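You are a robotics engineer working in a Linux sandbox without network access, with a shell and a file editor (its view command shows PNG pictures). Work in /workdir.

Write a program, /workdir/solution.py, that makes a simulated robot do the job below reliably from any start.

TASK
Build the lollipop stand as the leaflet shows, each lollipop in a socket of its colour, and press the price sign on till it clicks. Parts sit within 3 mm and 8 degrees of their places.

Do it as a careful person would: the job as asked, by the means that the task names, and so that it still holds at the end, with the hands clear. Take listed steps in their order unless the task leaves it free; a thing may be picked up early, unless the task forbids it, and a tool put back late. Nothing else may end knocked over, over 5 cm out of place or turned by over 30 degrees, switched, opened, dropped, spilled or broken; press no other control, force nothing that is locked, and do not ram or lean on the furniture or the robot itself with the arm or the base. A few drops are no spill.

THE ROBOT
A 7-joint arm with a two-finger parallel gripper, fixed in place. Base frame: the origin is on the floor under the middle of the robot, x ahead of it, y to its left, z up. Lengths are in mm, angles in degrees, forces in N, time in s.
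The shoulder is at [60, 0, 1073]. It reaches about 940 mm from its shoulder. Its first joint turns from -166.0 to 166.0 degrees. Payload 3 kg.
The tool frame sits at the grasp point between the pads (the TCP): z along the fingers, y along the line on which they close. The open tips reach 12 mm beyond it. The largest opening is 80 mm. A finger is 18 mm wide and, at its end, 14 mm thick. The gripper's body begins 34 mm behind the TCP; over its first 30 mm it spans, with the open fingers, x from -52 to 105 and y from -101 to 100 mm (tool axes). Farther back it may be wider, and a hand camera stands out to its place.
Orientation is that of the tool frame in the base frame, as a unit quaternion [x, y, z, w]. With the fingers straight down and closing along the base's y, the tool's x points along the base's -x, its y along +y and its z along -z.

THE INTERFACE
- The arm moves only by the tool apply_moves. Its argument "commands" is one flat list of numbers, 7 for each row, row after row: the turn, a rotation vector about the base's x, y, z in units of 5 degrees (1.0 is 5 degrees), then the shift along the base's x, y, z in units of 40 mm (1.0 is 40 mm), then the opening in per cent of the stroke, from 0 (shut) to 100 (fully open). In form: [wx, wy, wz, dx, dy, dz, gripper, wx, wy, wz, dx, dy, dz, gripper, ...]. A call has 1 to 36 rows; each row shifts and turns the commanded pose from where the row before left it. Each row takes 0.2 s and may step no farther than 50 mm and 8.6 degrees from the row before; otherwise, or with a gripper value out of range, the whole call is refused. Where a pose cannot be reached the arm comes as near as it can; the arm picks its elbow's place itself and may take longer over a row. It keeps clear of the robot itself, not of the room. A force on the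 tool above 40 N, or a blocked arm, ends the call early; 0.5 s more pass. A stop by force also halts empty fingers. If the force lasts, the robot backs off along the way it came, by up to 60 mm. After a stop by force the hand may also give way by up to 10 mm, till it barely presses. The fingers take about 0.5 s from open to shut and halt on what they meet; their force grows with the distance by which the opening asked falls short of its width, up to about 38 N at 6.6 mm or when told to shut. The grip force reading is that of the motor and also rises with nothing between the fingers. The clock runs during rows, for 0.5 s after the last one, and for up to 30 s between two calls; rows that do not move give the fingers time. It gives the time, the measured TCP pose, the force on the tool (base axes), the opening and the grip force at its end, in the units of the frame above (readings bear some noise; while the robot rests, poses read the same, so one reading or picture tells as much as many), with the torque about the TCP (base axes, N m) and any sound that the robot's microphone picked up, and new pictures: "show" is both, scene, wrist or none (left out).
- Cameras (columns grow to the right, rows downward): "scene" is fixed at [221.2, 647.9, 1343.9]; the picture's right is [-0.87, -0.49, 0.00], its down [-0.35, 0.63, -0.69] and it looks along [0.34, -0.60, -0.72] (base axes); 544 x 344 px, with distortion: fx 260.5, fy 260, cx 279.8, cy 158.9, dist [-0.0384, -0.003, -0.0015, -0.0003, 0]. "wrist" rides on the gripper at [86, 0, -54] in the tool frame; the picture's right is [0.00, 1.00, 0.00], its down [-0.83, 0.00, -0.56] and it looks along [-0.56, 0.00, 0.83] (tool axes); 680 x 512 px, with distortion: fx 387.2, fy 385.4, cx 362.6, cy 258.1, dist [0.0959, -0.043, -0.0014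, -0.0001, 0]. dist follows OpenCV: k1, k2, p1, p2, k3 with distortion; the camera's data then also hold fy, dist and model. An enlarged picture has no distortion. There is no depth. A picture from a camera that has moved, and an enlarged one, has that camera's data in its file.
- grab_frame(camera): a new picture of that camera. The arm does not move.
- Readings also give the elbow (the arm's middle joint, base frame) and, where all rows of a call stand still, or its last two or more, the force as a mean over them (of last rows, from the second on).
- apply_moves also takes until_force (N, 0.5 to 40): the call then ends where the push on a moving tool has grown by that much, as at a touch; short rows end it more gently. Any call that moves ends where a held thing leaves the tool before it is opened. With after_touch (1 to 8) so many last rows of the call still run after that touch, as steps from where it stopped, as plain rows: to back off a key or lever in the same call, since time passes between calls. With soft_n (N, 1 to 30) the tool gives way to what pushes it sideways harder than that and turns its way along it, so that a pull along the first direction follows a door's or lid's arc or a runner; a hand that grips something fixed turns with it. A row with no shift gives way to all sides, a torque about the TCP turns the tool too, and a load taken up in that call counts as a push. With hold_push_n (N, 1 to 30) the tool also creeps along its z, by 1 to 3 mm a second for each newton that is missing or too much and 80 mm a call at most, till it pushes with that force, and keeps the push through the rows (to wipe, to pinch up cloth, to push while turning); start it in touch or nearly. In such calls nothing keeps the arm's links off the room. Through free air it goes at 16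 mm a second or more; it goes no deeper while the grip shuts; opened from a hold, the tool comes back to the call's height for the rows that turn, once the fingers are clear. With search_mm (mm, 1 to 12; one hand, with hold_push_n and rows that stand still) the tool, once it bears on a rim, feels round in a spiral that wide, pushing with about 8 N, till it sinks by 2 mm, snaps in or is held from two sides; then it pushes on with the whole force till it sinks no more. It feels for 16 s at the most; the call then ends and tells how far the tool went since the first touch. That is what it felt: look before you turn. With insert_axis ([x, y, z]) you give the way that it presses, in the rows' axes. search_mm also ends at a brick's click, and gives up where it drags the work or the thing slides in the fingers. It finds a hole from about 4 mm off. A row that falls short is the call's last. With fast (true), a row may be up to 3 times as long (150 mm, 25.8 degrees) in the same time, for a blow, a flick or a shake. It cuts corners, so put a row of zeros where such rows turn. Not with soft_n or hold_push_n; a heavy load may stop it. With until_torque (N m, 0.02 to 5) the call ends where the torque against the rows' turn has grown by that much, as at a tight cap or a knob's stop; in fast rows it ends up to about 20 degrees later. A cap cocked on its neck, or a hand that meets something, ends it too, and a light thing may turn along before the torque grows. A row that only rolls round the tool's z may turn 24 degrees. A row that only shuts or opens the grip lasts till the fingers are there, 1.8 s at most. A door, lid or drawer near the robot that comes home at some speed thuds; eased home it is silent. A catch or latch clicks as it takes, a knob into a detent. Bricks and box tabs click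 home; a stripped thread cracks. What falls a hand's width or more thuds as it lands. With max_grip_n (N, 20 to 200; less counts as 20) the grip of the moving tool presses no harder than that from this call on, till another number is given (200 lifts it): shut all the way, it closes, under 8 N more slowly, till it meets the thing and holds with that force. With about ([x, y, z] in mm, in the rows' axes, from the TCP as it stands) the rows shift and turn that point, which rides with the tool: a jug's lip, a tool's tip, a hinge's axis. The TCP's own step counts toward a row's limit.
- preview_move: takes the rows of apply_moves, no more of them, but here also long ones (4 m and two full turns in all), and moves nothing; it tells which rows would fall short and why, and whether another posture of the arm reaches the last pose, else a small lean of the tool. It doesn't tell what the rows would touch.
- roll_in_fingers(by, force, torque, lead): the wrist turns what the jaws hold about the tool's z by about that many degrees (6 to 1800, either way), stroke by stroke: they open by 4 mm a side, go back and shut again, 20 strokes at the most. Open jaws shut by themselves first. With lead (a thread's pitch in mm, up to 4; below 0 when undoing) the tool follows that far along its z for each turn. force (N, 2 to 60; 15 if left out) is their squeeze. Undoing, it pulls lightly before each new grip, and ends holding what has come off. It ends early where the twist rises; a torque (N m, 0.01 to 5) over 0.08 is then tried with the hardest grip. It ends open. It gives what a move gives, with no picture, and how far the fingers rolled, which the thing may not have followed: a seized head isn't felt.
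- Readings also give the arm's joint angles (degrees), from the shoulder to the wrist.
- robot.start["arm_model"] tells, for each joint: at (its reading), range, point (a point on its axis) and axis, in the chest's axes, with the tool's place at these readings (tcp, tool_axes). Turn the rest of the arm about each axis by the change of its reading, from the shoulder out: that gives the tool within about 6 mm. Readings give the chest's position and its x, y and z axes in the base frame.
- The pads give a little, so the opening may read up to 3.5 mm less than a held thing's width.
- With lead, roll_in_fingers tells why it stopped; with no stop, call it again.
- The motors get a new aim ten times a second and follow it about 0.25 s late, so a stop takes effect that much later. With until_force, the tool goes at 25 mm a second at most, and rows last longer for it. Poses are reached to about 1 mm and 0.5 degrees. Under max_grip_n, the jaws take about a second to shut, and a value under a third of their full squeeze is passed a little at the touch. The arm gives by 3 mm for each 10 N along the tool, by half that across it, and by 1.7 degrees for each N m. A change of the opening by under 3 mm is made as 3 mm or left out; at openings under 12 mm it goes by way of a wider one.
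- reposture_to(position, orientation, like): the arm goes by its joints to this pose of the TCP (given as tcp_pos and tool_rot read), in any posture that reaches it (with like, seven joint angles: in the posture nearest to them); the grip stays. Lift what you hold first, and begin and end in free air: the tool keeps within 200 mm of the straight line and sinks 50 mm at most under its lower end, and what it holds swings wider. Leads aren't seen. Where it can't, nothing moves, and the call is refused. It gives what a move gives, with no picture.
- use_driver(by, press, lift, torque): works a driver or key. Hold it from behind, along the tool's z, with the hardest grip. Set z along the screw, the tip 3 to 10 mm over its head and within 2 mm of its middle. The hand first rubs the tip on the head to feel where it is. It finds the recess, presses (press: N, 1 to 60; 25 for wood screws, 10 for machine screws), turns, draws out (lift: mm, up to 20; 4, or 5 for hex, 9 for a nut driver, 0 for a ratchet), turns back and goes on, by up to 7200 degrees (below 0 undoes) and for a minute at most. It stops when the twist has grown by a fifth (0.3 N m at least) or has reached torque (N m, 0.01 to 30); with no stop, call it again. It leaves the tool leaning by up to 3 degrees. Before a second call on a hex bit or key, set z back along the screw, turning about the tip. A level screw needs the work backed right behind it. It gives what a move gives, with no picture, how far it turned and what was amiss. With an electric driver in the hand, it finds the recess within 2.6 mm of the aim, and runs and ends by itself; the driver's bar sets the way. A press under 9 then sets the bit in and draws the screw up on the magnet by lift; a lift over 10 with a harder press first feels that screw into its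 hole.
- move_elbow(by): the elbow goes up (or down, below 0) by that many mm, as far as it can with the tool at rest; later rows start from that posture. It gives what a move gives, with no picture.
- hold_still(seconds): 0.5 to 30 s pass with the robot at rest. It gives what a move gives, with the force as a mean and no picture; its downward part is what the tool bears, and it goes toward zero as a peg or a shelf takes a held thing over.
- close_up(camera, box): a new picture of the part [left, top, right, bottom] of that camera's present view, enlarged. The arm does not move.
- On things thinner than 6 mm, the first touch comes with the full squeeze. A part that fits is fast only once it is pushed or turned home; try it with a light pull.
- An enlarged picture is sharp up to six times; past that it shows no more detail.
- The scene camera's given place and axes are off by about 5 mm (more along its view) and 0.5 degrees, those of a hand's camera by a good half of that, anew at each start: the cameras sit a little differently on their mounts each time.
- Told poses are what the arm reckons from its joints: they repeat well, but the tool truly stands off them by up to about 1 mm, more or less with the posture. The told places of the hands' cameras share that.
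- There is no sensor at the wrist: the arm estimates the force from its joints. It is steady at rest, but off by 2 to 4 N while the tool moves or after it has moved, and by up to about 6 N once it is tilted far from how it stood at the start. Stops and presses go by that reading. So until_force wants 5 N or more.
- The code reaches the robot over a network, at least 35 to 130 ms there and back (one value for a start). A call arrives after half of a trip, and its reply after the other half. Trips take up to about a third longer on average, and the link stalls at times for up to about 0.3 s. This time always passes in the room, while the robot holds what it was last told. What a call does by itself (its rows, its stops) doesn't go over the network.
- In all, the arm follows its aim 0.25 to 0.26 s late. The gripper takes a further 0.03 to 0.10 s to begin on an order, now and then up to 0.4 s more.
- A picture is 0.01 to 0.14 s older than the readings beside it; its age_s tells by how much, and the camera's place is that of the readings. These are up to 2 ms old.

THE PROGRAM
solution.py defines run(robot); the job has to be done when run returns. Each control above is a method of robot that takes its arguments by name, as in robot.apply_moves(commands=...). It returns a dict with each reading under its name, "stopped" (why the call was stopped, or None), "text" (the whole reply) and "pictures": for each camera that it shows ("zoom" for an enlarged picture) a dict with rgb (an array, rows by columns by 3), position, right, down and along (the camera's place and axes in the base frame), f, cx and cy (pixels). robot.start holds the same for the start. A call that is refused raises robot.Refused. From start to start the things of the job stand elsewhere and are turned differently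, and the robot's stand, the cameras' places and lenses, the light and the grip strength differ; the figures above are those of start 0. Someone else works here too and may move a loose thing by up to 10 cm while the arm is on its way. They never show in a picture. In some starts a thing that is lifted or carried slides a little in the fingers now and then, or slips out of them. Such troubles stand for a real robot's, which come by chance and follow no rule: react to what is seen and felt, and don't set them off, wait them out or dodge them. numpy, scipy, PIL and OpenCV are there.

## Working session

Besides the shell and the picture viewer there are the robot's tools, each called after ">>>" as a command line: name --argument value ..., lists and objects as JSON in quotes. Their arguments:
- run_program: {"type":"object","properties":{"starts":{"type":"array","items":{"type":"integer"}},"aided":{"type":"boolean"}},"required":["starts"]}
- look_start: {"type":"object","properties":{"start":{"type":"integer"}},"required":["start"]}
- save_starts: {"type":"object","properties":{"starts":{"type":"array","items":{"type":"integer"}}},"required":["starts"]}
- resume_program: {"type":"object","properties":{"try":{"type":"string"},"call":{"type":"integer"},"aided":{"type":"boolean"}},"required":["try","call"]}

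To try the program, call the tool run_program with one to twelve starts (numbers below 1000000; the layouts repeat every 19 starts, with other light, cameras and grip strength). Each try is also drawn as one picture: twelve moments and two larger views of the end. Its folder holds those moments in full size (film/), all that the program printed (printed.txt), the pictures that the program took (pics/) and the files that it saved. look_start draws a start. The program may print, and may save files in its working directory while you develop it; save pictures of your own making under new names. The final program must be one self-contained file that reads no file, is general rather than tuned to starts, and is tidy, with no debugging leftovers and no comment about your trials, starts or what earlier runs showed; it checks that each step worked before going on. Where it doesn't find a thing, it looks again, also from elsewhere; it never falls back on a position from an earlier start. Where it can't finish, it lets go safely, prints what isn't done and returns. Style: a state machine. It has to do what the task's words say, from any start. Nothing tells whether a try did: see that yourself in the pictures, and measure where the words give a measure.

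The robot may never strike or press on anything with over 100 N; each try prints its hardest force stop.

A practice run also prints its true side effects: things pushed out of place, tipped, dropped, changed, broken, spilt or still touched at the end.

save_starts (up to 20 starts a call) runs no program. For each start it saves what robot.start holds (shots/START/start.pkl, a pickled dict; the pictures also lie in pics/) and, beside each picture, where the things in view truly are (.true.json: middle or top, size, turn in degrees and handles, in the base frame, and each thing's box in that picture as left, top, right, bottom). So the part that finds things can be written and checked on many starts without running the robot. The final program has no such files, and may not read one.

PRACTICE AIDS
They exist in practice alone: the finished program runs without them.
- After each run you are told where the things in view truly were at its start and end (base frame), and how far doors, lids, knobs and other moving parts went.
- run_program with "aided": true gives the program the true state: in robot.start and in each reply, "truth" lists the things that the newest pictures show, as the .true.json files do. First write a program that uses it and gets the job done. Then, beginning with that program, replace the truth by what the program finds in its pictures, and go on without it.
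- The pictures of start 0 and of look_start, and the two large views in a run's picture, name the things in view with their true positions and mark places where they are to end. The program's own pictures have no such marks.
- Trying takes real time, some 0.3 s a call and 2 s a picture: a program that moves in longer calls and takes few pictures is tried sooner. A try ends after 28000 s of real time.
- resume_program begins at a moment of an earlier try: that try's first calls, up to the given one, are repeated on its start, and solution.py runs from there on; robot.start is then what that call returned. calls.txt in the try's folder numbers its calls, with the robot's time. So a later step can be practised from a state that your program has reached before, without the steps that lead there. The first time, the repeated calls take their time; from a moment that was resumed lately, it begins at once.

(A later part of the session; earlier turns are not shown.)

View /workdir/runs/015_start21/film.png

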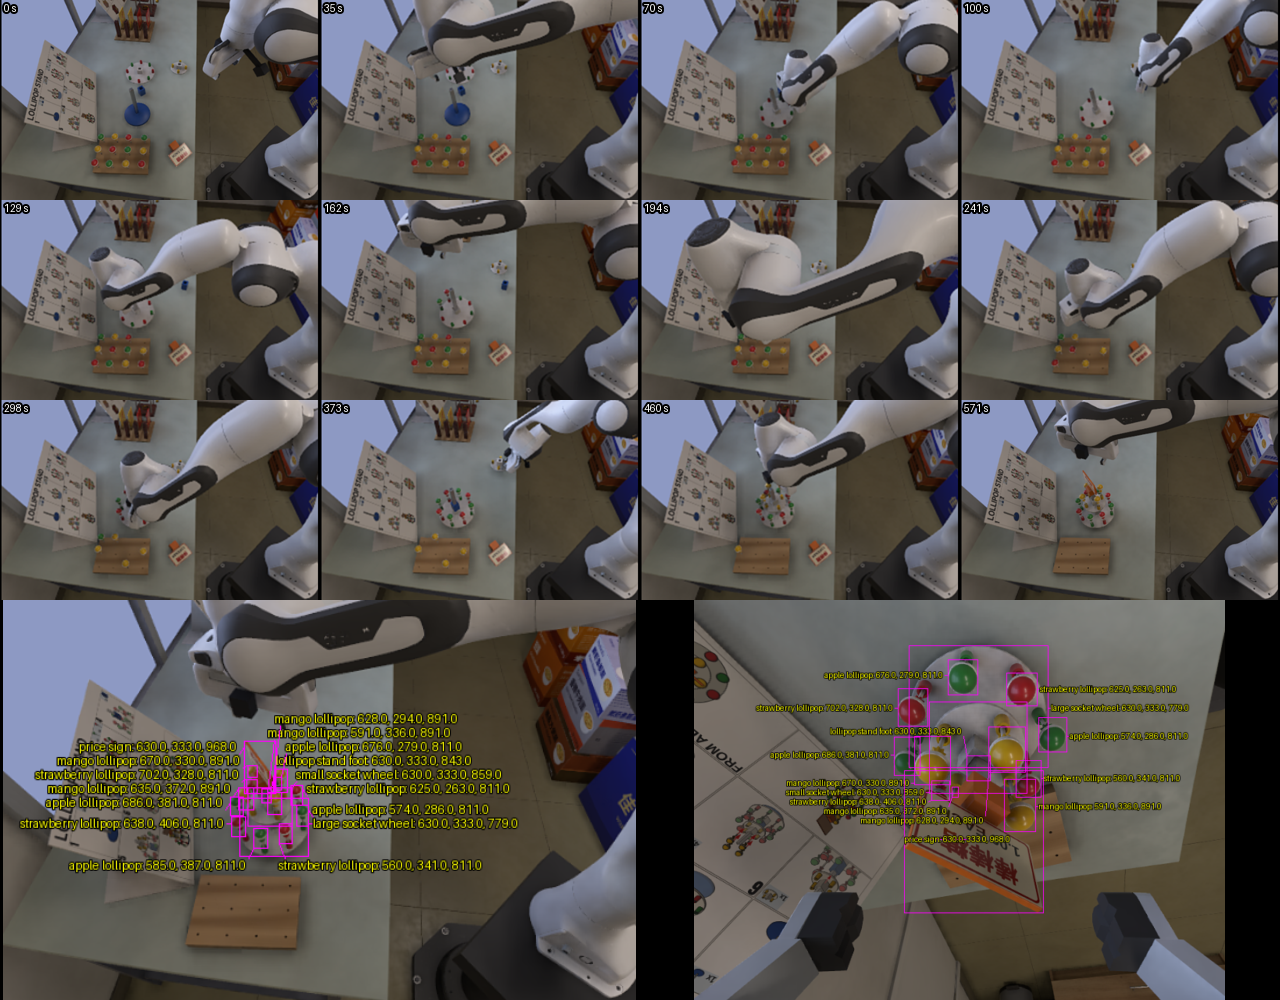

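```bash
cd /workdir; wc -l src/*; ls runs/015_start21; head -170 runs/015_start21/log.txt | cut -c1-170
```

```text
   77 src/10_geometry.py
  154 src/20_shapes.py
  211 src/30_vision.py
  149 src/40_kinds.py
  308 src/45_scene.py
  346 src/50_plan.py
   83 src/55_arm.py
  359 src/60_job.py
 1687 total
calls.txt
film
film.png
log.txt
pics
printed.txt
solution.py
== CALIBRATE cpu 1 
== SURVEY cpu 2 
== STUDY cpu 16 
    refit foot s0.86 n168 at 628.7 332.6 740.1 d 0.2 1.0 -1.5 0.0 -0.0 -0.3
    refit foot s0.86 n163 at 629.8 331.7 739.5 d 1.0 -0.9 -0.6 0.0 -0.0 0.6
    settle_stand  s0.86 n330 at 629.8 332.3 737.9 d -0.0 0.6 -1.6 0.0 -0.0 0.0
    settle_stand  s0.80 n1481 at 629.6 332.5 739.4 d -0.1 0.1 1.5 -0.1 0.1 0.0
== CHOOSE cpu 18 
== PICK cpu 18 ('large wheel', 'cost 2.1', 'slot')
    refresh large wheel s0.85 n270 at 840.8 164.9 739.1 d 2.8 0.4 0.3 0.0 -0.0 -0.0
    refit large wheel s0.90 n512 at 840.7 164.8 739.9 d -0.0 -0.0 0.0 -0.0 0.0 -0.0
== CARRY cpu 19 
    refit_grip large wheel s0.90 n298 at 629.1 332.8 1046.1 d -0.0 0.3 -0.3 -0.0 0.1 0.1
    refit_grip large wheel s0.90 n299 at 629.1 332.8 1046.1 d -0.1 0.4 -0.3 -0.0 0.1 0.1
    refresh foot s0.81 n176 at 630.0 332.2 738.5 d 0.4 -0.2 -0.8 -0.2 -0.0 0.1
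    refresh red lollipop s0.94 n16 at 522.4 589.2 820.9 d 2.3 1.5 0.0 -0.0 -0.0 0.0
    refresh red lollipop s0.89 n24 at 523.9 512.5 820.6 d 1.5 2.0 0.0 -0.0 -0.0 0.0
    refresh yellow lollipop s0.89 n19 at 561.4 554.8 820.9 d 2.4 0.9 -0.0 -0.0 -0.0 0.0
== PLACE cpu 19 
    refit_grip large wheel s0.91 n299 at 629.9 332.3 983.0 d -0.1 -0.0 0.0 -0.0 0.0 -0.0
    refit_grip large wheel s0.91 n300 at 629.9 332.3 982.9 d -0.1 -0.0 0.1 -0.0 0.0 -0.1
    refit foot s0.78 n317 at 630.1 332.7 738.6 d 0.0 0.5 0.0 -0.0 -0.0 -0.3
== CHECK cpu 20 
    refresh large wheel s0.85 n265 at 629.9 333.0 760.9 d -0.2 0.2 0.9 0.1 -0.0 0.7
    seated large wheel s0.85 n265 at 629.9 332.9 761.3 d -0.0 -0.1 0.4 0.1 -0.0 0.0
== CHOOSE cpu 20 
== PICK cpu 21 ('spacer', 'cost 1.8', 'table')
    refit spacer s0.97 n140 at 717.2 242.5 740.4 d -0.1 0.0 0.1 -0.0 0.0 -0.0
== CARRY cpu 22 
    refit_grip spacer s0.87 n165 at 600.0 47.8 1024.4 d -0.1 -0.4 -0.4 -0.4 0.1 -0.0
    refit_grip spacer s0.87 n165 at 600.0 47.8 1024.4 d -0.1 -0.4 -0.4 -0.4 0.1 0.1
    refresh large wheel s0.88 n253 at 629.5 333.5 761.2 d -0.5 0.6 -0.1 0.0 0.0 -0.0
== PLACE cpu 22 
== CHECK cpu 22 
    refresh large wheel s0.88 n252 at 629.2 333.5 761.1 d -0.3 -0.0 -0.1 0.0 0.0 0.0
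== CHOOSE cpu 22 
== PICK cpu 23 ('green lollipop', 'cost 2.5', 'slot')
    refresh large wheel s0.83 n243 at 629.3 332.7 761.0 d 0.1 -0.7 -0.1 -0.1 -0.0 -0.0
    refresh large wheel s0.91 n273 at 629.7 333.0 761.8 d 0.4 0.3 0.8 -0.0 0.1 -0.0
    refit green lollipop s0.64 n100 at 483.3 391.7 820.1 d 0.3 0.1 -0.4 0.2 0.0 -0.1
== CARRY cpu 24 
    refit_grip green lollipop s0.63 n159 at 685.9 378.9 1070.5 d 0.2 -0.4 -1.0 -1.1 -1.5 -0.0
    refit_grip green lollipop s0.62 n160 at 686.0 381.3 1068.6 d -2.2 -0.3 0.9 -1.0 -0.6 -2.9
    refresh large wheel s0.82 n196 at 629.9 332.4 761.7 d 0.2 -0.6 -0.1 0.0 0.0 0.0
== PLACE cpu 24 
    refit_grip green lollipop s0.60 n159 at 685.3 378.1 873.5 d -0.1 0.0 0.1 -0.0 0.1 -0.0
    refit_grip green lollipop s0.58 n160 at 685.4 380.3 871.8 d -2.2 0.1 1.8 0.1 0.9 -1.9
    refit large wheel s0.78 n337 at 629.4 333.0 762.4 d -0.5 0.5 0.7 -0.0 -0.0 0.0
== CHECK cpu 24 
    refresh large wheel s0.80 n189 at 629.5 332.1 762.0 d 0.1 -0.9 -0.4 0.0 -0.0 -0.1
    seated green lollipop s0.88 n33 at 687.6 379.6 841.3 d 3.2 -0.1 -1.4 -0.0 0.0 0.1
== CHOOSE cpu 25 
== PICK cpu 25 ('red lollipop', 'cost 3.3', 'slot')
    refit red lollipop s0.81 n102 at 407.2 458.8 821.2 d -0.1 -0.0 0.1 0.0 0.3 -0.2
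== CARRY cpu 26 
    refit_grip red lollipop s0.78 n158 at 700.9 328.1 1069.6 d -0.9 -0.7 0.9 -1.1 -0.2 0.1
    refit_grip red lollipop s0.81 n157 at 700.3 328.8 1069.2 d -1.8 -0.7 1.3 -1.1 -1.3 2.7
    refresh large wheel s0.84 n282 at 630.0 332.6 761.8 d 0.5 0.5 -0.2 0.0 0.0 -0.0
== PLACE cpu 26 
    refit_grip red lollipop s0.77 n160 at 701.4 328.0 874.1 d -0.4 -0.0 0.0 0.1 -1.4 -0.0
    refit_grip red lollipop s0.77 n159 at 701.4 328.0 874.1 d -0.4 -0.0 0.0 0.1 -1.4 -0.3
    refit large wheel s0.85 n459 at 629.7 332.7 762.1 d -0.2 0.2 0.4 -0.0 -0.0 0.0
== CHECK cpu 27 
    refresh large wheel s0.81 n275 at 629.9 332.5 761.7 d 0.2 -0.2 -0.4 0.0 -0.0 -0.2
    seated red lollipop s0.99 n37 at 702.9 326.6 841.2 d 1.2 -0.2 -1.3 -0.0 0.0 0.0
== CHOOSE cpu 27 
== PICK cpu 27 ('red lollipop', 'cost 3.6', 'slot')
    refresh large wheel s0.82 n264 at 629.1 332.5 761.4 d -0.8 0.0 -0.3 -0.1 -0.1 -0.0
    refresh large wheel s0.89 n393 at 629.2 332.5 761.8 d 0.1 -0.0 0.3 -0.0 0.1 -0.0
    refit red lollipop s0.63 n98 at 525.3 438.5 819.3 d 0.1 -0.0 -0.1 -0.1 0.0 0.0
== CARRY cpu 28 
    refit_grip red lollipop s0.67 n162 at 634.1 404.3 1070.9 d 1.1 0.4 -1.8 1.4 0.4 -0.0
    refit_grip red lollipop s0.62 n165 at 634.9 405.1 1069.9 d -0.0 0.5 -0.8 1.5 1.5 -1.4
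    refresh large wheel s0.84 n181 at 629.3 332.4 761.8 d 0.1 -0.1 0.1 -0.0 -0.0 0.0
== PLACE cpu 28 
    refit_grip red lollipop s0.67 n162 at 635.6 405.4 874.0 d -0.7 -0.1 0.6 0.1 0.2 -0.0
    refit_grip red lollipop s0.67 n160 at 636.2 406.2 873.1 d -1.7 0.1 1.5 0.3 1.3 0.1
    refit large wheel s0.77 n334 at 629.5 332.7 762.3 d 0.2 0.4 0.4 -0.0 -0.0 -0.0
== CHECK cpu 29 
    refresh large wheel s0.85 n179 at 629.5 331.7 762.1 d 0.0 -1.0 -0.2 -0.0 -0.0 1.2
    seated red lollipop s0.88 n34 at 636.8 405.9 841.5 d 1.0 1.4 -1.1 -0.0 0.0 0.1
== CHOOSE cpu 29 
== PICK cpu 29 ('green lollipop', 'cost 1.9', 'slot')
    refresh green lollipop s0.95 n54 at 484.3 553.1 819.3 d -0.6 2.4 -0.2 -0.0 0.0 -0.1
    refit green lollipop s0.83 n102 at 484.3 468.6 820.4 d -0.0 -0.0 0.1 0.0 0.2 -0.2
== CARRY cpu 30 
    refit_grip green lollipop s0.66 n166 at 677.9 277.1 1070.4 d -0.2 0.0 -0.8 -0.1 -2.1 -0.0
    refit_grip green lollipop s0.63 n166 at 678.0 278.6 1069.0 d -1.7 0.1 0.6 -0.1 -0.6 -1.9
    refresh green lollipop s0.84 n26 at 482.9 550.1 819.2 d -1.3 -3.0 -0.1 -0.0 -0.0 -0.1
    refresh large wheel s0.83 n268 at 629.9 331.9 761.4 d 0.4 0.1 -0.7 0.1 -0.0 -0.0
== PLACE cpu 31 
    refit_grip green lollipop s0.63 n166 at 677.7 277.9 873.6 d -0.7 0.1 0.6 0.1 0.3 0.0
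    refit_grip green lollipop s0.61 n163 at 677.7 279.1 873.0 d -1.9 0.1 1.2 -0.3 -0.7 -0.8
    refit large wheel s0.89 n443 at 629.7 332.3 762.0 d -0.3 0.5 0.6 -0.0 0.0 0.0
== CHECK cpu 31 
    refresh large wheel s0.82 n260 at 629.9 332.0 761.5 d 0.2 -0.3 -0.5 0.1 0.0 -0.5
    seated green lollipop s0.96 n37 at 673.8 277.8 840.9 d -3.5 -0.4 -1.6 -0.0 -0.0 0.1
== CHOOSE cpu 31 
== PICK cpu 31 ('green lollipop', 'cost 2.6', 'slot')
    refit green lollipop s0.75 n99 at 484.6 551.7 819.6 d -0.0 -0.1 0.2 -0.0 0.0 -0.3
== CARRY cpu 32 
    refit_grip green lollipop s0.74 n159 at 581.6 386.6 1069.2 d -1.0 -0.4 -0.2 -1.9 -0.0 -0.1
    refit_grip green lollipop s0.73 n162 at 582.3 386.5 1069.5 d -0.3 -0.4 -0.5 -2.2 0.9 -0.9
    refresh large wheel s0.82 n176 at 630.6 332.6 761.8 d 0.6 0.6 0.2 -0.1 -0.0 0.0
== PLACE cpu 33 
    refit_grip green lollipop s0.70 n161 at 584.9 386.5 875.0 d 1.3 0.0 -1.0 -0.4 -0.0 0.0
    refit_grip green lollipop s0.68 n164 at 585.2 386.5 874.9 d 1.6 0.1 -0.9 -0.4 1.1 0.7
    refit large wheel s0.76 n324 at 630.1 332.8 762.2 d -0.4 0.2 0.4 -0.0 -0.0 -0.1
    refit_grip green lollipop s0.70 n160 at 583.2 387.6 874.8 d 0.4 0.0 -0.3 0.2 -1.0 0.0
    refit_grip green lollipop s0.67 n161 at 582.5 387.8 874.0 d -0.4 -0.0 0.5 0.1 0.2 -0.2
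    refit large wheel s0.75 n329 at 630.0 332.7 762.2 d -0.1 -0.0 0.0 0.0 -0.0 -1.0
== CHECK cpu 33 
    refresh large wheel s0.76 n177 at 631.0 332.5 762.2 d 1.0 -0.2 -0.0 -0.0 0.0 -0.7
    seated green lollipop s0.86 n37 at 583.0 388.2 841.1 d -1.0 0.1 -1.6 -0.0 -0.0 0.1
== CHOOSE cpu 34 
== PICK cpu 34 ('red lollipop', 'cost 2.5', 'slot')
    refit red lollipop s0.77 n100 at 523.1 513.7 819.9 d -0.0 -0.0 0.1 0.0 0.0 -0.1
== CARRY cpu 35 
    refit_grip red lollipop s0.62 n166 at 623.9 260.2 1071.1 d 0.2 -0.2 -1.1 -1.0 -1.4 -0.1
    refit_grip red lollipop s0.63 n165 at 624.0 260.4 1071.0 d 0.0 -0.1 -1.0 -1.0 -1.3 0.3
    refresh large wheel s0.83 n270 at 629.3 331.6 761.6 d -1.6 -0.9 -0.6 0.0 0.0 -0.0
== PLACE cpu 35 
    refit_grip red lollipop s0.75 n165 at 621.6 260.3 874.4 d 0.0 -0.0 0.0 -0.1 0.1 0.0
    refit_grip red lollipop s0.73 n165 at 622.1 260.8 873.9 d -0.6 0.0 0.5 -0.1 0.4 -0.6
    refit large wheel s0.87 n449 at 629.7 332.4 762.2 d 0.4 0.7 0.5 -0.0 0.0 0.0
== CHECK cpu 36 
    refresh large wheel s0.83 n261 at 629.6 332.1 761.8 d -0.1 -0.3 -0.3 0.0 -0.0 0.1
    seated red lollipop s0.95 n37 at 624.7 258.2 841.4 d 2.3 -2.6 -1.3 0.0 0.0 0.0
== CHOOSE cpu 36 
== PICK cpu 36 ('red lollipop', 'cost 3.3', 'slot')
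    refit red lollipop s0.72 n99 at 520.6 589.3 820.3 d 0.1 -0.0 0.2 0.0 0.0 0.2
== CARRY cpu 37 
    refit_grip red lollipop s0.66 n162 at 558.1 339.2 1069.9 d -0.2 0.1 -0.9 3.0 -1.1 -0.0
    refit_grip red lollipop s0.64 n161 at 558.6 339.7 1069.3 d -0.9 0.2 -0.3 3.1 -0.8 -0.4
    refresh large wheel s0.80 n270 at 629.7 332.1 761.6 d 0.1 0.1 -0.2 0.1 -0.0 -0.1
== PLACE cpu 37 
    refit_grip red lollipop s0.72 n163 at 558.4 339.6 873.6 d -0.5 0.0 0.5 -0.2 0.4 -0.1
    refit_grip red lollipop s0.72 n159 at 558.6 339.8 873.4 d -0.9 0.0 0.7 -0.2 0.5 0.3
    refit large wheel s0.82 n440 at 630.1 332.4 762.2 d 0.4 0.2 0.6 -0.0 0.0 0.0
== CHECK cpu 38 
    refresh large wheel s0.79 n260 at 629.7 332.2 761.9 d -0.4 -0.2 -0.4 0.0 -0.0 -0.0
    seated red lollipop s0.99 n37 at 556.0 337.1 840.3 d -2.5 -2.4 -2.4 -0.0 -0.0 0.0
== CHOOSE cpu 38 
== PICK cpu 38 ('green lollipop', 'cost 3.6', 'slot')
    refit green lollipop s0.77 n100 at 596.8 523.1 820.3 d -0.0 -0.1 0.2 0.0 0.0 0.0
== CARRY cpu 38 
    refit_grip green lollipop s0.66 n159 at 573.6 287.4 1070.3 d -0.7 -0.0 -0.9 1.4 -0.7 0.2
    refit_grip green lollipop s0.44 n157 at 573.6 289.6 1068.5 d -2.9 0.8 0.9 -2.4 0.8 0.5
    refresh large wheel s0.82 n243 at 630.1 332.1 761.5 d 0.4 -0.1 -0.4 0.0 -0.0 0.1
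== PLACE cpu 39 
    refit_grip green lollipop s0.58 n159 at 573.9 286.7 873.3 d 0.0 0.0 -0.0 -0.2 0.0 -0.1
    refit_grip green lollipop s0.61 n156 at 574.7 289.1 871.2 d -2.5 0.1 2.0 -0.4 1.0 0.2
    refit large wheel s0.81 n351 at 630.0 332.7 761.8 d -0.0 0.5 0.3 -0.0 0.0 -0.0
== CHECK cpu 39 
    refresh large wheel s0.78 n236 at 630.0 332.3 761.5 d 0.0 -0.3 -0.4 0.0 -0.0 0.4
    seated green lollipop s0.98 n37 at 573.7 285.5 840.4 d -0.5 -1.5 -1.8 -0.0 0.0 0.0
== CHOOSE cpu 39 
== PICK cpu 39 ('spacer', 'cost 1.2', 'slot')
    refresh large wheel s0.80 n206 at 629.7 332.5 761.1 d -0.3 0.2 -0.4 -0.1 0.0 -0.0
    refit spacer s0.97 n139 at 600.6 47.6 740.5 d -0.1 -0.0 0.1 -0.0 0.0 -0.0
== CARRY cpu 39 
    refit_grip spacer s0.91 n164 at 630.7 332.1 1023.5 d -0.1 -0.2 0.0 -0.0 -0.0 -0.0
    refit_grip spacer s0.91 n165 at 630.7 332.1 1023.5 d -0.1 -0.2 0.0 -0.0 -0.0 0.0
    refresh large wheel s0.73 n176 at 630.2 332.4 761.2 d 0.5 -0.1 0.1 0.0 0.0 -0.0
== PLACE cpu 40 
    refit_grip spacer s0.94 n164 at 630.0 333.1 983.5 d -0.0 -0.0 0.0 -0.0 -0.0 -0.0
    refit_grip spacer s0.94 n164 at 630.0 333.1 983.5 d -0.0 -0.0 0.0 -0.0 -0.0 -0.0
    refit foot s0.92 n129 at 629.8 332.5 738.6 d -0.2 -0.2 0.1 0.0 -0.0 0.2
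== CHECK cpu 40 
    refresh large wheel s0.81 n139 at 630.2 332.3 761.3 d 0.1 -0.1 0.1 0.0 0.0 0.0
```

```bash
cd /workdir && ls && cat build.sh && cat debug.py && cat src/10_geometry.py src/20_shapes.py
```

```text
build.sh
built.py
data
debug.py
dev.py
geo.py
kin0.py
lib0.py
m1.py
m2.py
m3.py
m4.py
mont.py
pics
pk.py
runs
shots
solution.py
src
start0
t1.py
t10.py
t11.py
t12.py
t13.py
t2.py
t3.py
t4.py
t5.py
t6.py
t7.py
t8.py
t9.py
tmp
#!/bin/sh
cd /workdir && cat src/[0-9]*.py > built.py && cat built.py debug.py > solution.py


# ======================= dev only
import pickle, time, sys, traceback
LOG = open('log.txt', 'w')
def say(*a):
    print(*a, file=LOG, flush=True)
def six(T): return np.r_[T[:3, 3], Rotation.from_matrix(T[:3, :3]).as_rotvec(degrees=True)]
def f1(v): return ' '.join('%.1f' % x for x in np.ravel(v))
class Rec:
    def __init__(s, robot):
        s.r = robot; s.start = robot.start; s.Refused = robot.Refused; s.n = 0; s.f = open('calls.pk', 'wb'); s.dump('start', {}, robot.start)
    def dump(s, name, kw, o):
        o = dict(o); o['pictures'] = {k: dict(p, rgb=cv2.imencode('.png', np.uint8(p['rgb']))[1]) for k, p in (o.get('pictures') or {}).items()}
        pickle.dump((name, kw, o), s.f); s.f.flush()
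    def __getattr__(s, name):
        def call(**kw):
            s.n += 1
            try: o = getattr(s.r, name)(**kw)
            except s.Refused as e:
                say(s.n, name, 'REFUSED', e); s.dump(name, kw, {'refused': str(e)}); raise
            s.dump(name, kw, o)
            if 'tcp_pos' in o:
                say(' #%d' % s.n, name[:5], len(kw.get('commands', [])) // 7, 't=%.1f' % o['t'], f1(o['tcp_pos']), 'F', f1(o['ft_force']), 'w', o['gripper_width'], 'q', ' '.join('%.0f' % x for x in o['joint angles']), o['stopped'] or '', o.get('heard') or '')
            else: say(' #%d' % s.n, name)
            return o
        return call
def trace(cls, name, fmt):
    f = getattr(cls, name)
    def g(self, *a, **k):
        pre = fmt(self, a, None, True); r = f(self, *a, **k); m = fmt(self, a, r, pre)
        if m: say(m)
        return r
    setattr(cls, name, g)
def _state(name):
    f = getattr(Job, name)
    def g(self):
        say('==', name.upper(), 'cpu %.0f' % time.process_time(), (self.move.thing.kind.name, 'cost %.1f' % self.move.cost, 'slot' if self.move.slot else 'table') if name == 'pick' else '')
        try: return f(self)
        except Exception as e:
            say('!!', type(e).__name__, e); raise
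    setattr(Job, name, g)
for _s in State:
    if _s is not State.DONE: _state(_s.name.lower())
_align = align
def align(shape, guess, views, spread, blockers=(), pivot=None):
    fit = _align(shape, guess, views, spread, blockers, pivot); fr = sys._getframe(1); who = fr.f_code.co_name
    if who == 'fit': who = fr.f_back.f_code.co_name
    if who in ('refit', 'refresh', 'seated', 'refit_grip', 'settle_stand'):
        th = fr.f_locals.get('thing'); nm = th.kind.name if th else ''
        if fit.pose is None: say('   ', who, nm, 'unseen') if who != 'refresh' else 0
        elif who != 'refresh' or fit.score < 0.55 or distance(guess, fit.pose) > 2.5 or th.slot or th.kind is FOOT:
            P = shift(*guess[:3, 3]) if pivot is None else pivot
            say('   ', who, nm, 's%.2f n%d' % (fit.score, fit.seen), 'at', f1(fit.pose[:3, 3]), 'd', f1(six(inv(P) @ fit.pose @ inv(guess) @ P)))
    return fit
def run(robot):
    t0 = time.time(); job = Job(Rec(robot) if not hasattr(robot, 'replay') else robot); globals()['JOB'] = job
    try: job.run()
    except Exception:
        say(traceback.format_exc()); print(traceback.format_exc()[-600:])
    print('setbacks', job.setbacks, 'real %.0f cpu %.0f' % (time.time() - t0, time.process_time()))
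"""Builds the lollipop stand: wheels, lollipops, spacer and price sign on the foot's pole.

Lengths are in mm and angles in degrees. A pose is a 4x4 matrix, in the base frame unless
its name or comment says otherwise. Things are found by fitting the edges of their shapes
to pictures of the wrist camera; `Job` at the end of the file is the state machine.
"""
import copy
import itertools
from collections import Counter, namedtuple
from enum import Enum
from functools import lru_cache, partial

import cv2
import numpy as np
from numpy.linalg import inv, norm
from scipy.ndimage import gaussian_filter1d
from scipy.spatial import ConvexHull, cKDTree
from scipy.spatial.transform import Rotation

# ---------------------------------------------------------------------------- geometry

UP = np.array([0.0, 0.0, 1.0])


def unit(vectors):
    return vectors / (norm(vectors, axis=-1, keepdims=True) + 1e-12)


def frame(rotation, position):
    pose = np.eye(4)
    pose[:3, :3], pose[:3, 3] = rotation, position
    return pose


def shift(x=0.0, y=0.0, z=0.0):
    return frame(np.eye(3), (x, y, z))


def turn(axis, angle):
    return frame(Rotation.from_euler(axis, angle, degrees=True).as_matrix(), 0)


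def twist(six):
    """The pose given by a shift (first three) and a rotation vector (last three)."""
    return frame(Rotation.from_rotvec(np.radians(six[3:])).as_matrix(), six[:3])


def apply(pose, points):
    return np.asarray(points, float) @ pose[:3, :3].T + pose[:3, 3]


def heading(vectors):
    return np.degrees(np.arctan2(vectors[..., 1], vectors[..., 0]))


def level(angle):
    """The level unit vector with that heading."""
    return turn("z", angle)[:3, 0]


def wrap(angle, period=360.0):
    return (angle + period / 2) % period - period / 2


def lean(pose):
    """The angle between a pose's z axis and the vertical."""
    return np.degrees(np.arccos(np.clip(pose[2, 2], -1, 1)))


def distance(a, b):
    return norm(a[:3, 3] - b[:3, 3])


def rotation_between(a, b):
    """The rotation vector, in base axes, that turns pose a into pose b."""
    return Rotation.from_matrix(b[:3, :3] @ a[:3, :3].T).as_rotvec(degrees=True)


# ---------------------------------------------------------------------------- shapes

# Hue, tolerance of the hue, least and greatest saturation.
COLOURS = {
    "red": (-3, 16, 0.42, 2.0),
    "green": (125, 36, 0.27, 2.0),
    "yellow": (49, 14, 0.52, 2.0),
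    "blue": (219, 13, 0.44, 2.0),
    "orange": (21, 9, 0.62, 2.0),
    "wood": (30, 9, 0.20, 0.70),
    "warm wood": (29, 8, 0.34, 0.70),
}
ANY = "any"  # A piece whose edges are sought by contrast alone.
BULK = "bulk"  # A piece that hides and blocks, but whose edges aren't sought.


def box(x, y, z):
    return np.array(list(itertools.product(x, y, z)), float)


def lathe(profile, sides=24):
    """Corners of the body that a list of (radius, height) sweeps round z."""
    angles = (np.arange(sides) + 0.5) * 2 * np.pi / sides
    return np.array([(r * np.cos(a), r * np.sin(a), z) for r, z in profile for a in angles])


def square(profile):
    """Corners of the square column with a list of (half width, height)."""
    return lathe([(half * np.sqrt(2), z) for half, z in profile], 4)


class Shape:
    """A rigid thing made of convex pieces, each given as (corners, colour)."""

    def __init__(self, pieces):
        self.pieces = pieces
        self.hulls = []
        samples = []
        for index, (corners, colour) in enumerate(pieces):
            hull = ConvexHull(corners)
            middle = corners.mean(0)
            planes = np.unique(hull.equations.round(5), axis=0)
            self.hulls.append((planes, middle, norm(corners - middle, axis=1).max()))
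            code = list(COLOURS).index(colour) if colour in COLOURS else -1 - (colour == BULK)
            samples += [np.r_[row, index, code] for row in self._edge_samples(hull)]
        samples = np.array(samples)
        self.points, self.tangents, self.face_a, self.face_b = np.split(samples[:, :12], 4, 1)
        self.spacing = samples[:, 12]
        self.piece, self.colour = samples[:, 13:].astype(int).T
        self.rank = np.arange(len(samples)) * 0.618034 % 1
        self.middle = (self.points.min(0) + self.points.max(0)) / 2
        self.radius = norm(self.points - self.middle, axis=1).max()
        self.cloud = self.points[np.unique(self.points // 7, axis=0, return_index=True)[1]]

    @staticmethod
    def _edge_samples(hull):
        """Points about 1 mm apart on a hull's edges, with direction, faces and spacing."""
        normals = hull.equations[:, :3]
        for face, neighbours in enumerate(hull.neighbors):
            for opposite, other in enumerate(neighbours):
                if other > face and normals[face] @ normals[other] < 0.9995:
                    a, b = hull.points[np.delete(hull.simplices[face], opposite)]
                    length = norm(b - a)
                    count = int(np.ceil(length))
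                    rest = np.r_[(b - a) / length, normals[face], normals[other], length / count]
                    for i in range(count):
                        yield np.r_[a + (b - a) * (i + 0.5) / count, rest]

    def edges_seen_from(self, eye):
        """Indices of the samples on outlines and creases, and the colour inside each."""
        sight = eye - self.points
        front_a = (self.face_a * sight).sum(1) > 0
        front_b = (self.face_b * sight).sum(1) > 0
        outline = front_a != front_b
        crease = front_a & front_b & ((self.face_a * self.face_b).sum(1) < 0.9)
        chosen = np.flatnonzero((outline | crease) & (self.colour > -2))
        return chosen, np.where(outline[chosen], self.colour[chosen], -1)

    def hides(self, points, eye, margin, owners=None):
        """Which points the shape, grown by the margin, hides from the eye (own frame)."""
        hidden = np.zeros(len(points), bool)
        sight = eye - points
        rays = unit(sight)
        for index, (planes, middle, radius) in enumerate(self.hulls):
            near = ~hidden & (norm(np.cross(rays, middle - eye), axis=1) < radius + margin)
            if owners is not None:
                near &= owners != index
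            if not near.any():
                continue
            room = margin - planes[:, 3] - points[near] @ planes[:, :3].T
            pace = sight[near] @ planes[:, :3].T + 1e-9
            enters = np.where(pace < 0, room / pace, 0).max(1)
            leaves = np.where(pace > 0, room / pace, 1).min(1)
            hidden[near] = np.maximum(enters, 0) < np.minimum(leaves, 1)
        return hidden


POLE_TOP = 205.0
LARGE_SEAT = 21.5  # Heights of the parts' undersides on the stand, above the table.
SPACER_SEAT = LARGE_SEAT + 35
SMALL_SEAT = SPACER_SEAT + 45
SIGN_SEAT = 186.0
SIGN_HEIGHT = 86.2
SOCKET_FLOOR, SOCKET_TOP = 5.0, 25.0  # Above a wheel's underside.
BALL_RADIUS = 12.5
STICK = 75.5  # From a lollipop's tip to the middle of its ball, which is its origin.
BALL_IN_BLOCK = 81.5
LARGE_SOCKETS = [(colour, turn("z", 45 * i) @ shift(72))
                 for i, colour in enumerate(["red", "green"] * 4)]
SMALL_SOCKETS = [("yellow", turn("z", 90 * i) @ shift(38)) for i in range(4)]
SIGN_LYING = shift(-15, 0, 21.9) @ turn("z", 90) @ turn("x", 103.2)  # Plate towards +x.


def foot_shape(pole):
    disc = lathe([(62, 0), (62, 10), (58, 12), (40, 16), (10, LARGE_SEAT)], 48)
    return Shape([(disc, "blue"), (square([(7, 20), (7, POLE_TOP - 4), (4.8, POLE_TOP)]), pole)])


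def wheel_shape(radius, sockets):
    socket = lathe([(7.5, SOCKET_FLOOR), (6.5, SOCKET_TOP)])
    return Shape([(lathe([(radius, 0), (radius, 5)], 32), BULK), (square([(14, 5), (14, 35)]), ANY)]
                 + [(apply(place, socket), colour) for colour, place in sockets])


def lollipop_shape(colour, rest):
    """The ball's upper half in its colour; `rest` tells how the other edges are sought."""
    arc = np.linspace(0.21, 1.45, 9)
    dome = lathe(zip(BALL_RADIUS * np.cos(arc), BALL_RADIUS * np.sin(arc)))
    return Shape([
        (dome, colour),
        (dome * [1, 1, -1], BULK if rest == BULK else colour),
        (lathe([(13, -2.6), (13, 2.6)]), BULK),  # The wrapper's band and frill.
        (lathe([(3, -11), (7.5, -24)], 12), BULK),
        (lathe([(2, -24), (2, 1.2 - STICK), (1, -STICK)], 16), rest),
    ])


def sign_shape():
    """Origin under the cap, z up the sign, x along its plate."""
    return Shape([(square([(16, 0), (16, 28), (12, 31.7)]), "orange"),
                  (box((-44.9, 44.9), (-2.4, 2.4), (31.7, SIGN_HEIGHT)), ANY)])


@lru_cache(maxsize=64)
def fingers(width):
    """Both fingers at an opening, in the tool frame."""
    across, along = (-8.8, 8.8), (-5.73, 9.39)
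    beam = np.vstack([box(across, (7.8, 14.25), along[:1]), box((-10.5, 10.5), (22, 36), (-36,))])
    finger = [(box(across, (0, 9.43), along), ANY), (box(across, (9.43, 14.25), along), ANY),
              (beam, BULK)]
    return Shape([((corners + [0, width / 2, 0]) * [1, side, 1], colour)
                  for corners, colour in finger for side in (1, -1)])
```

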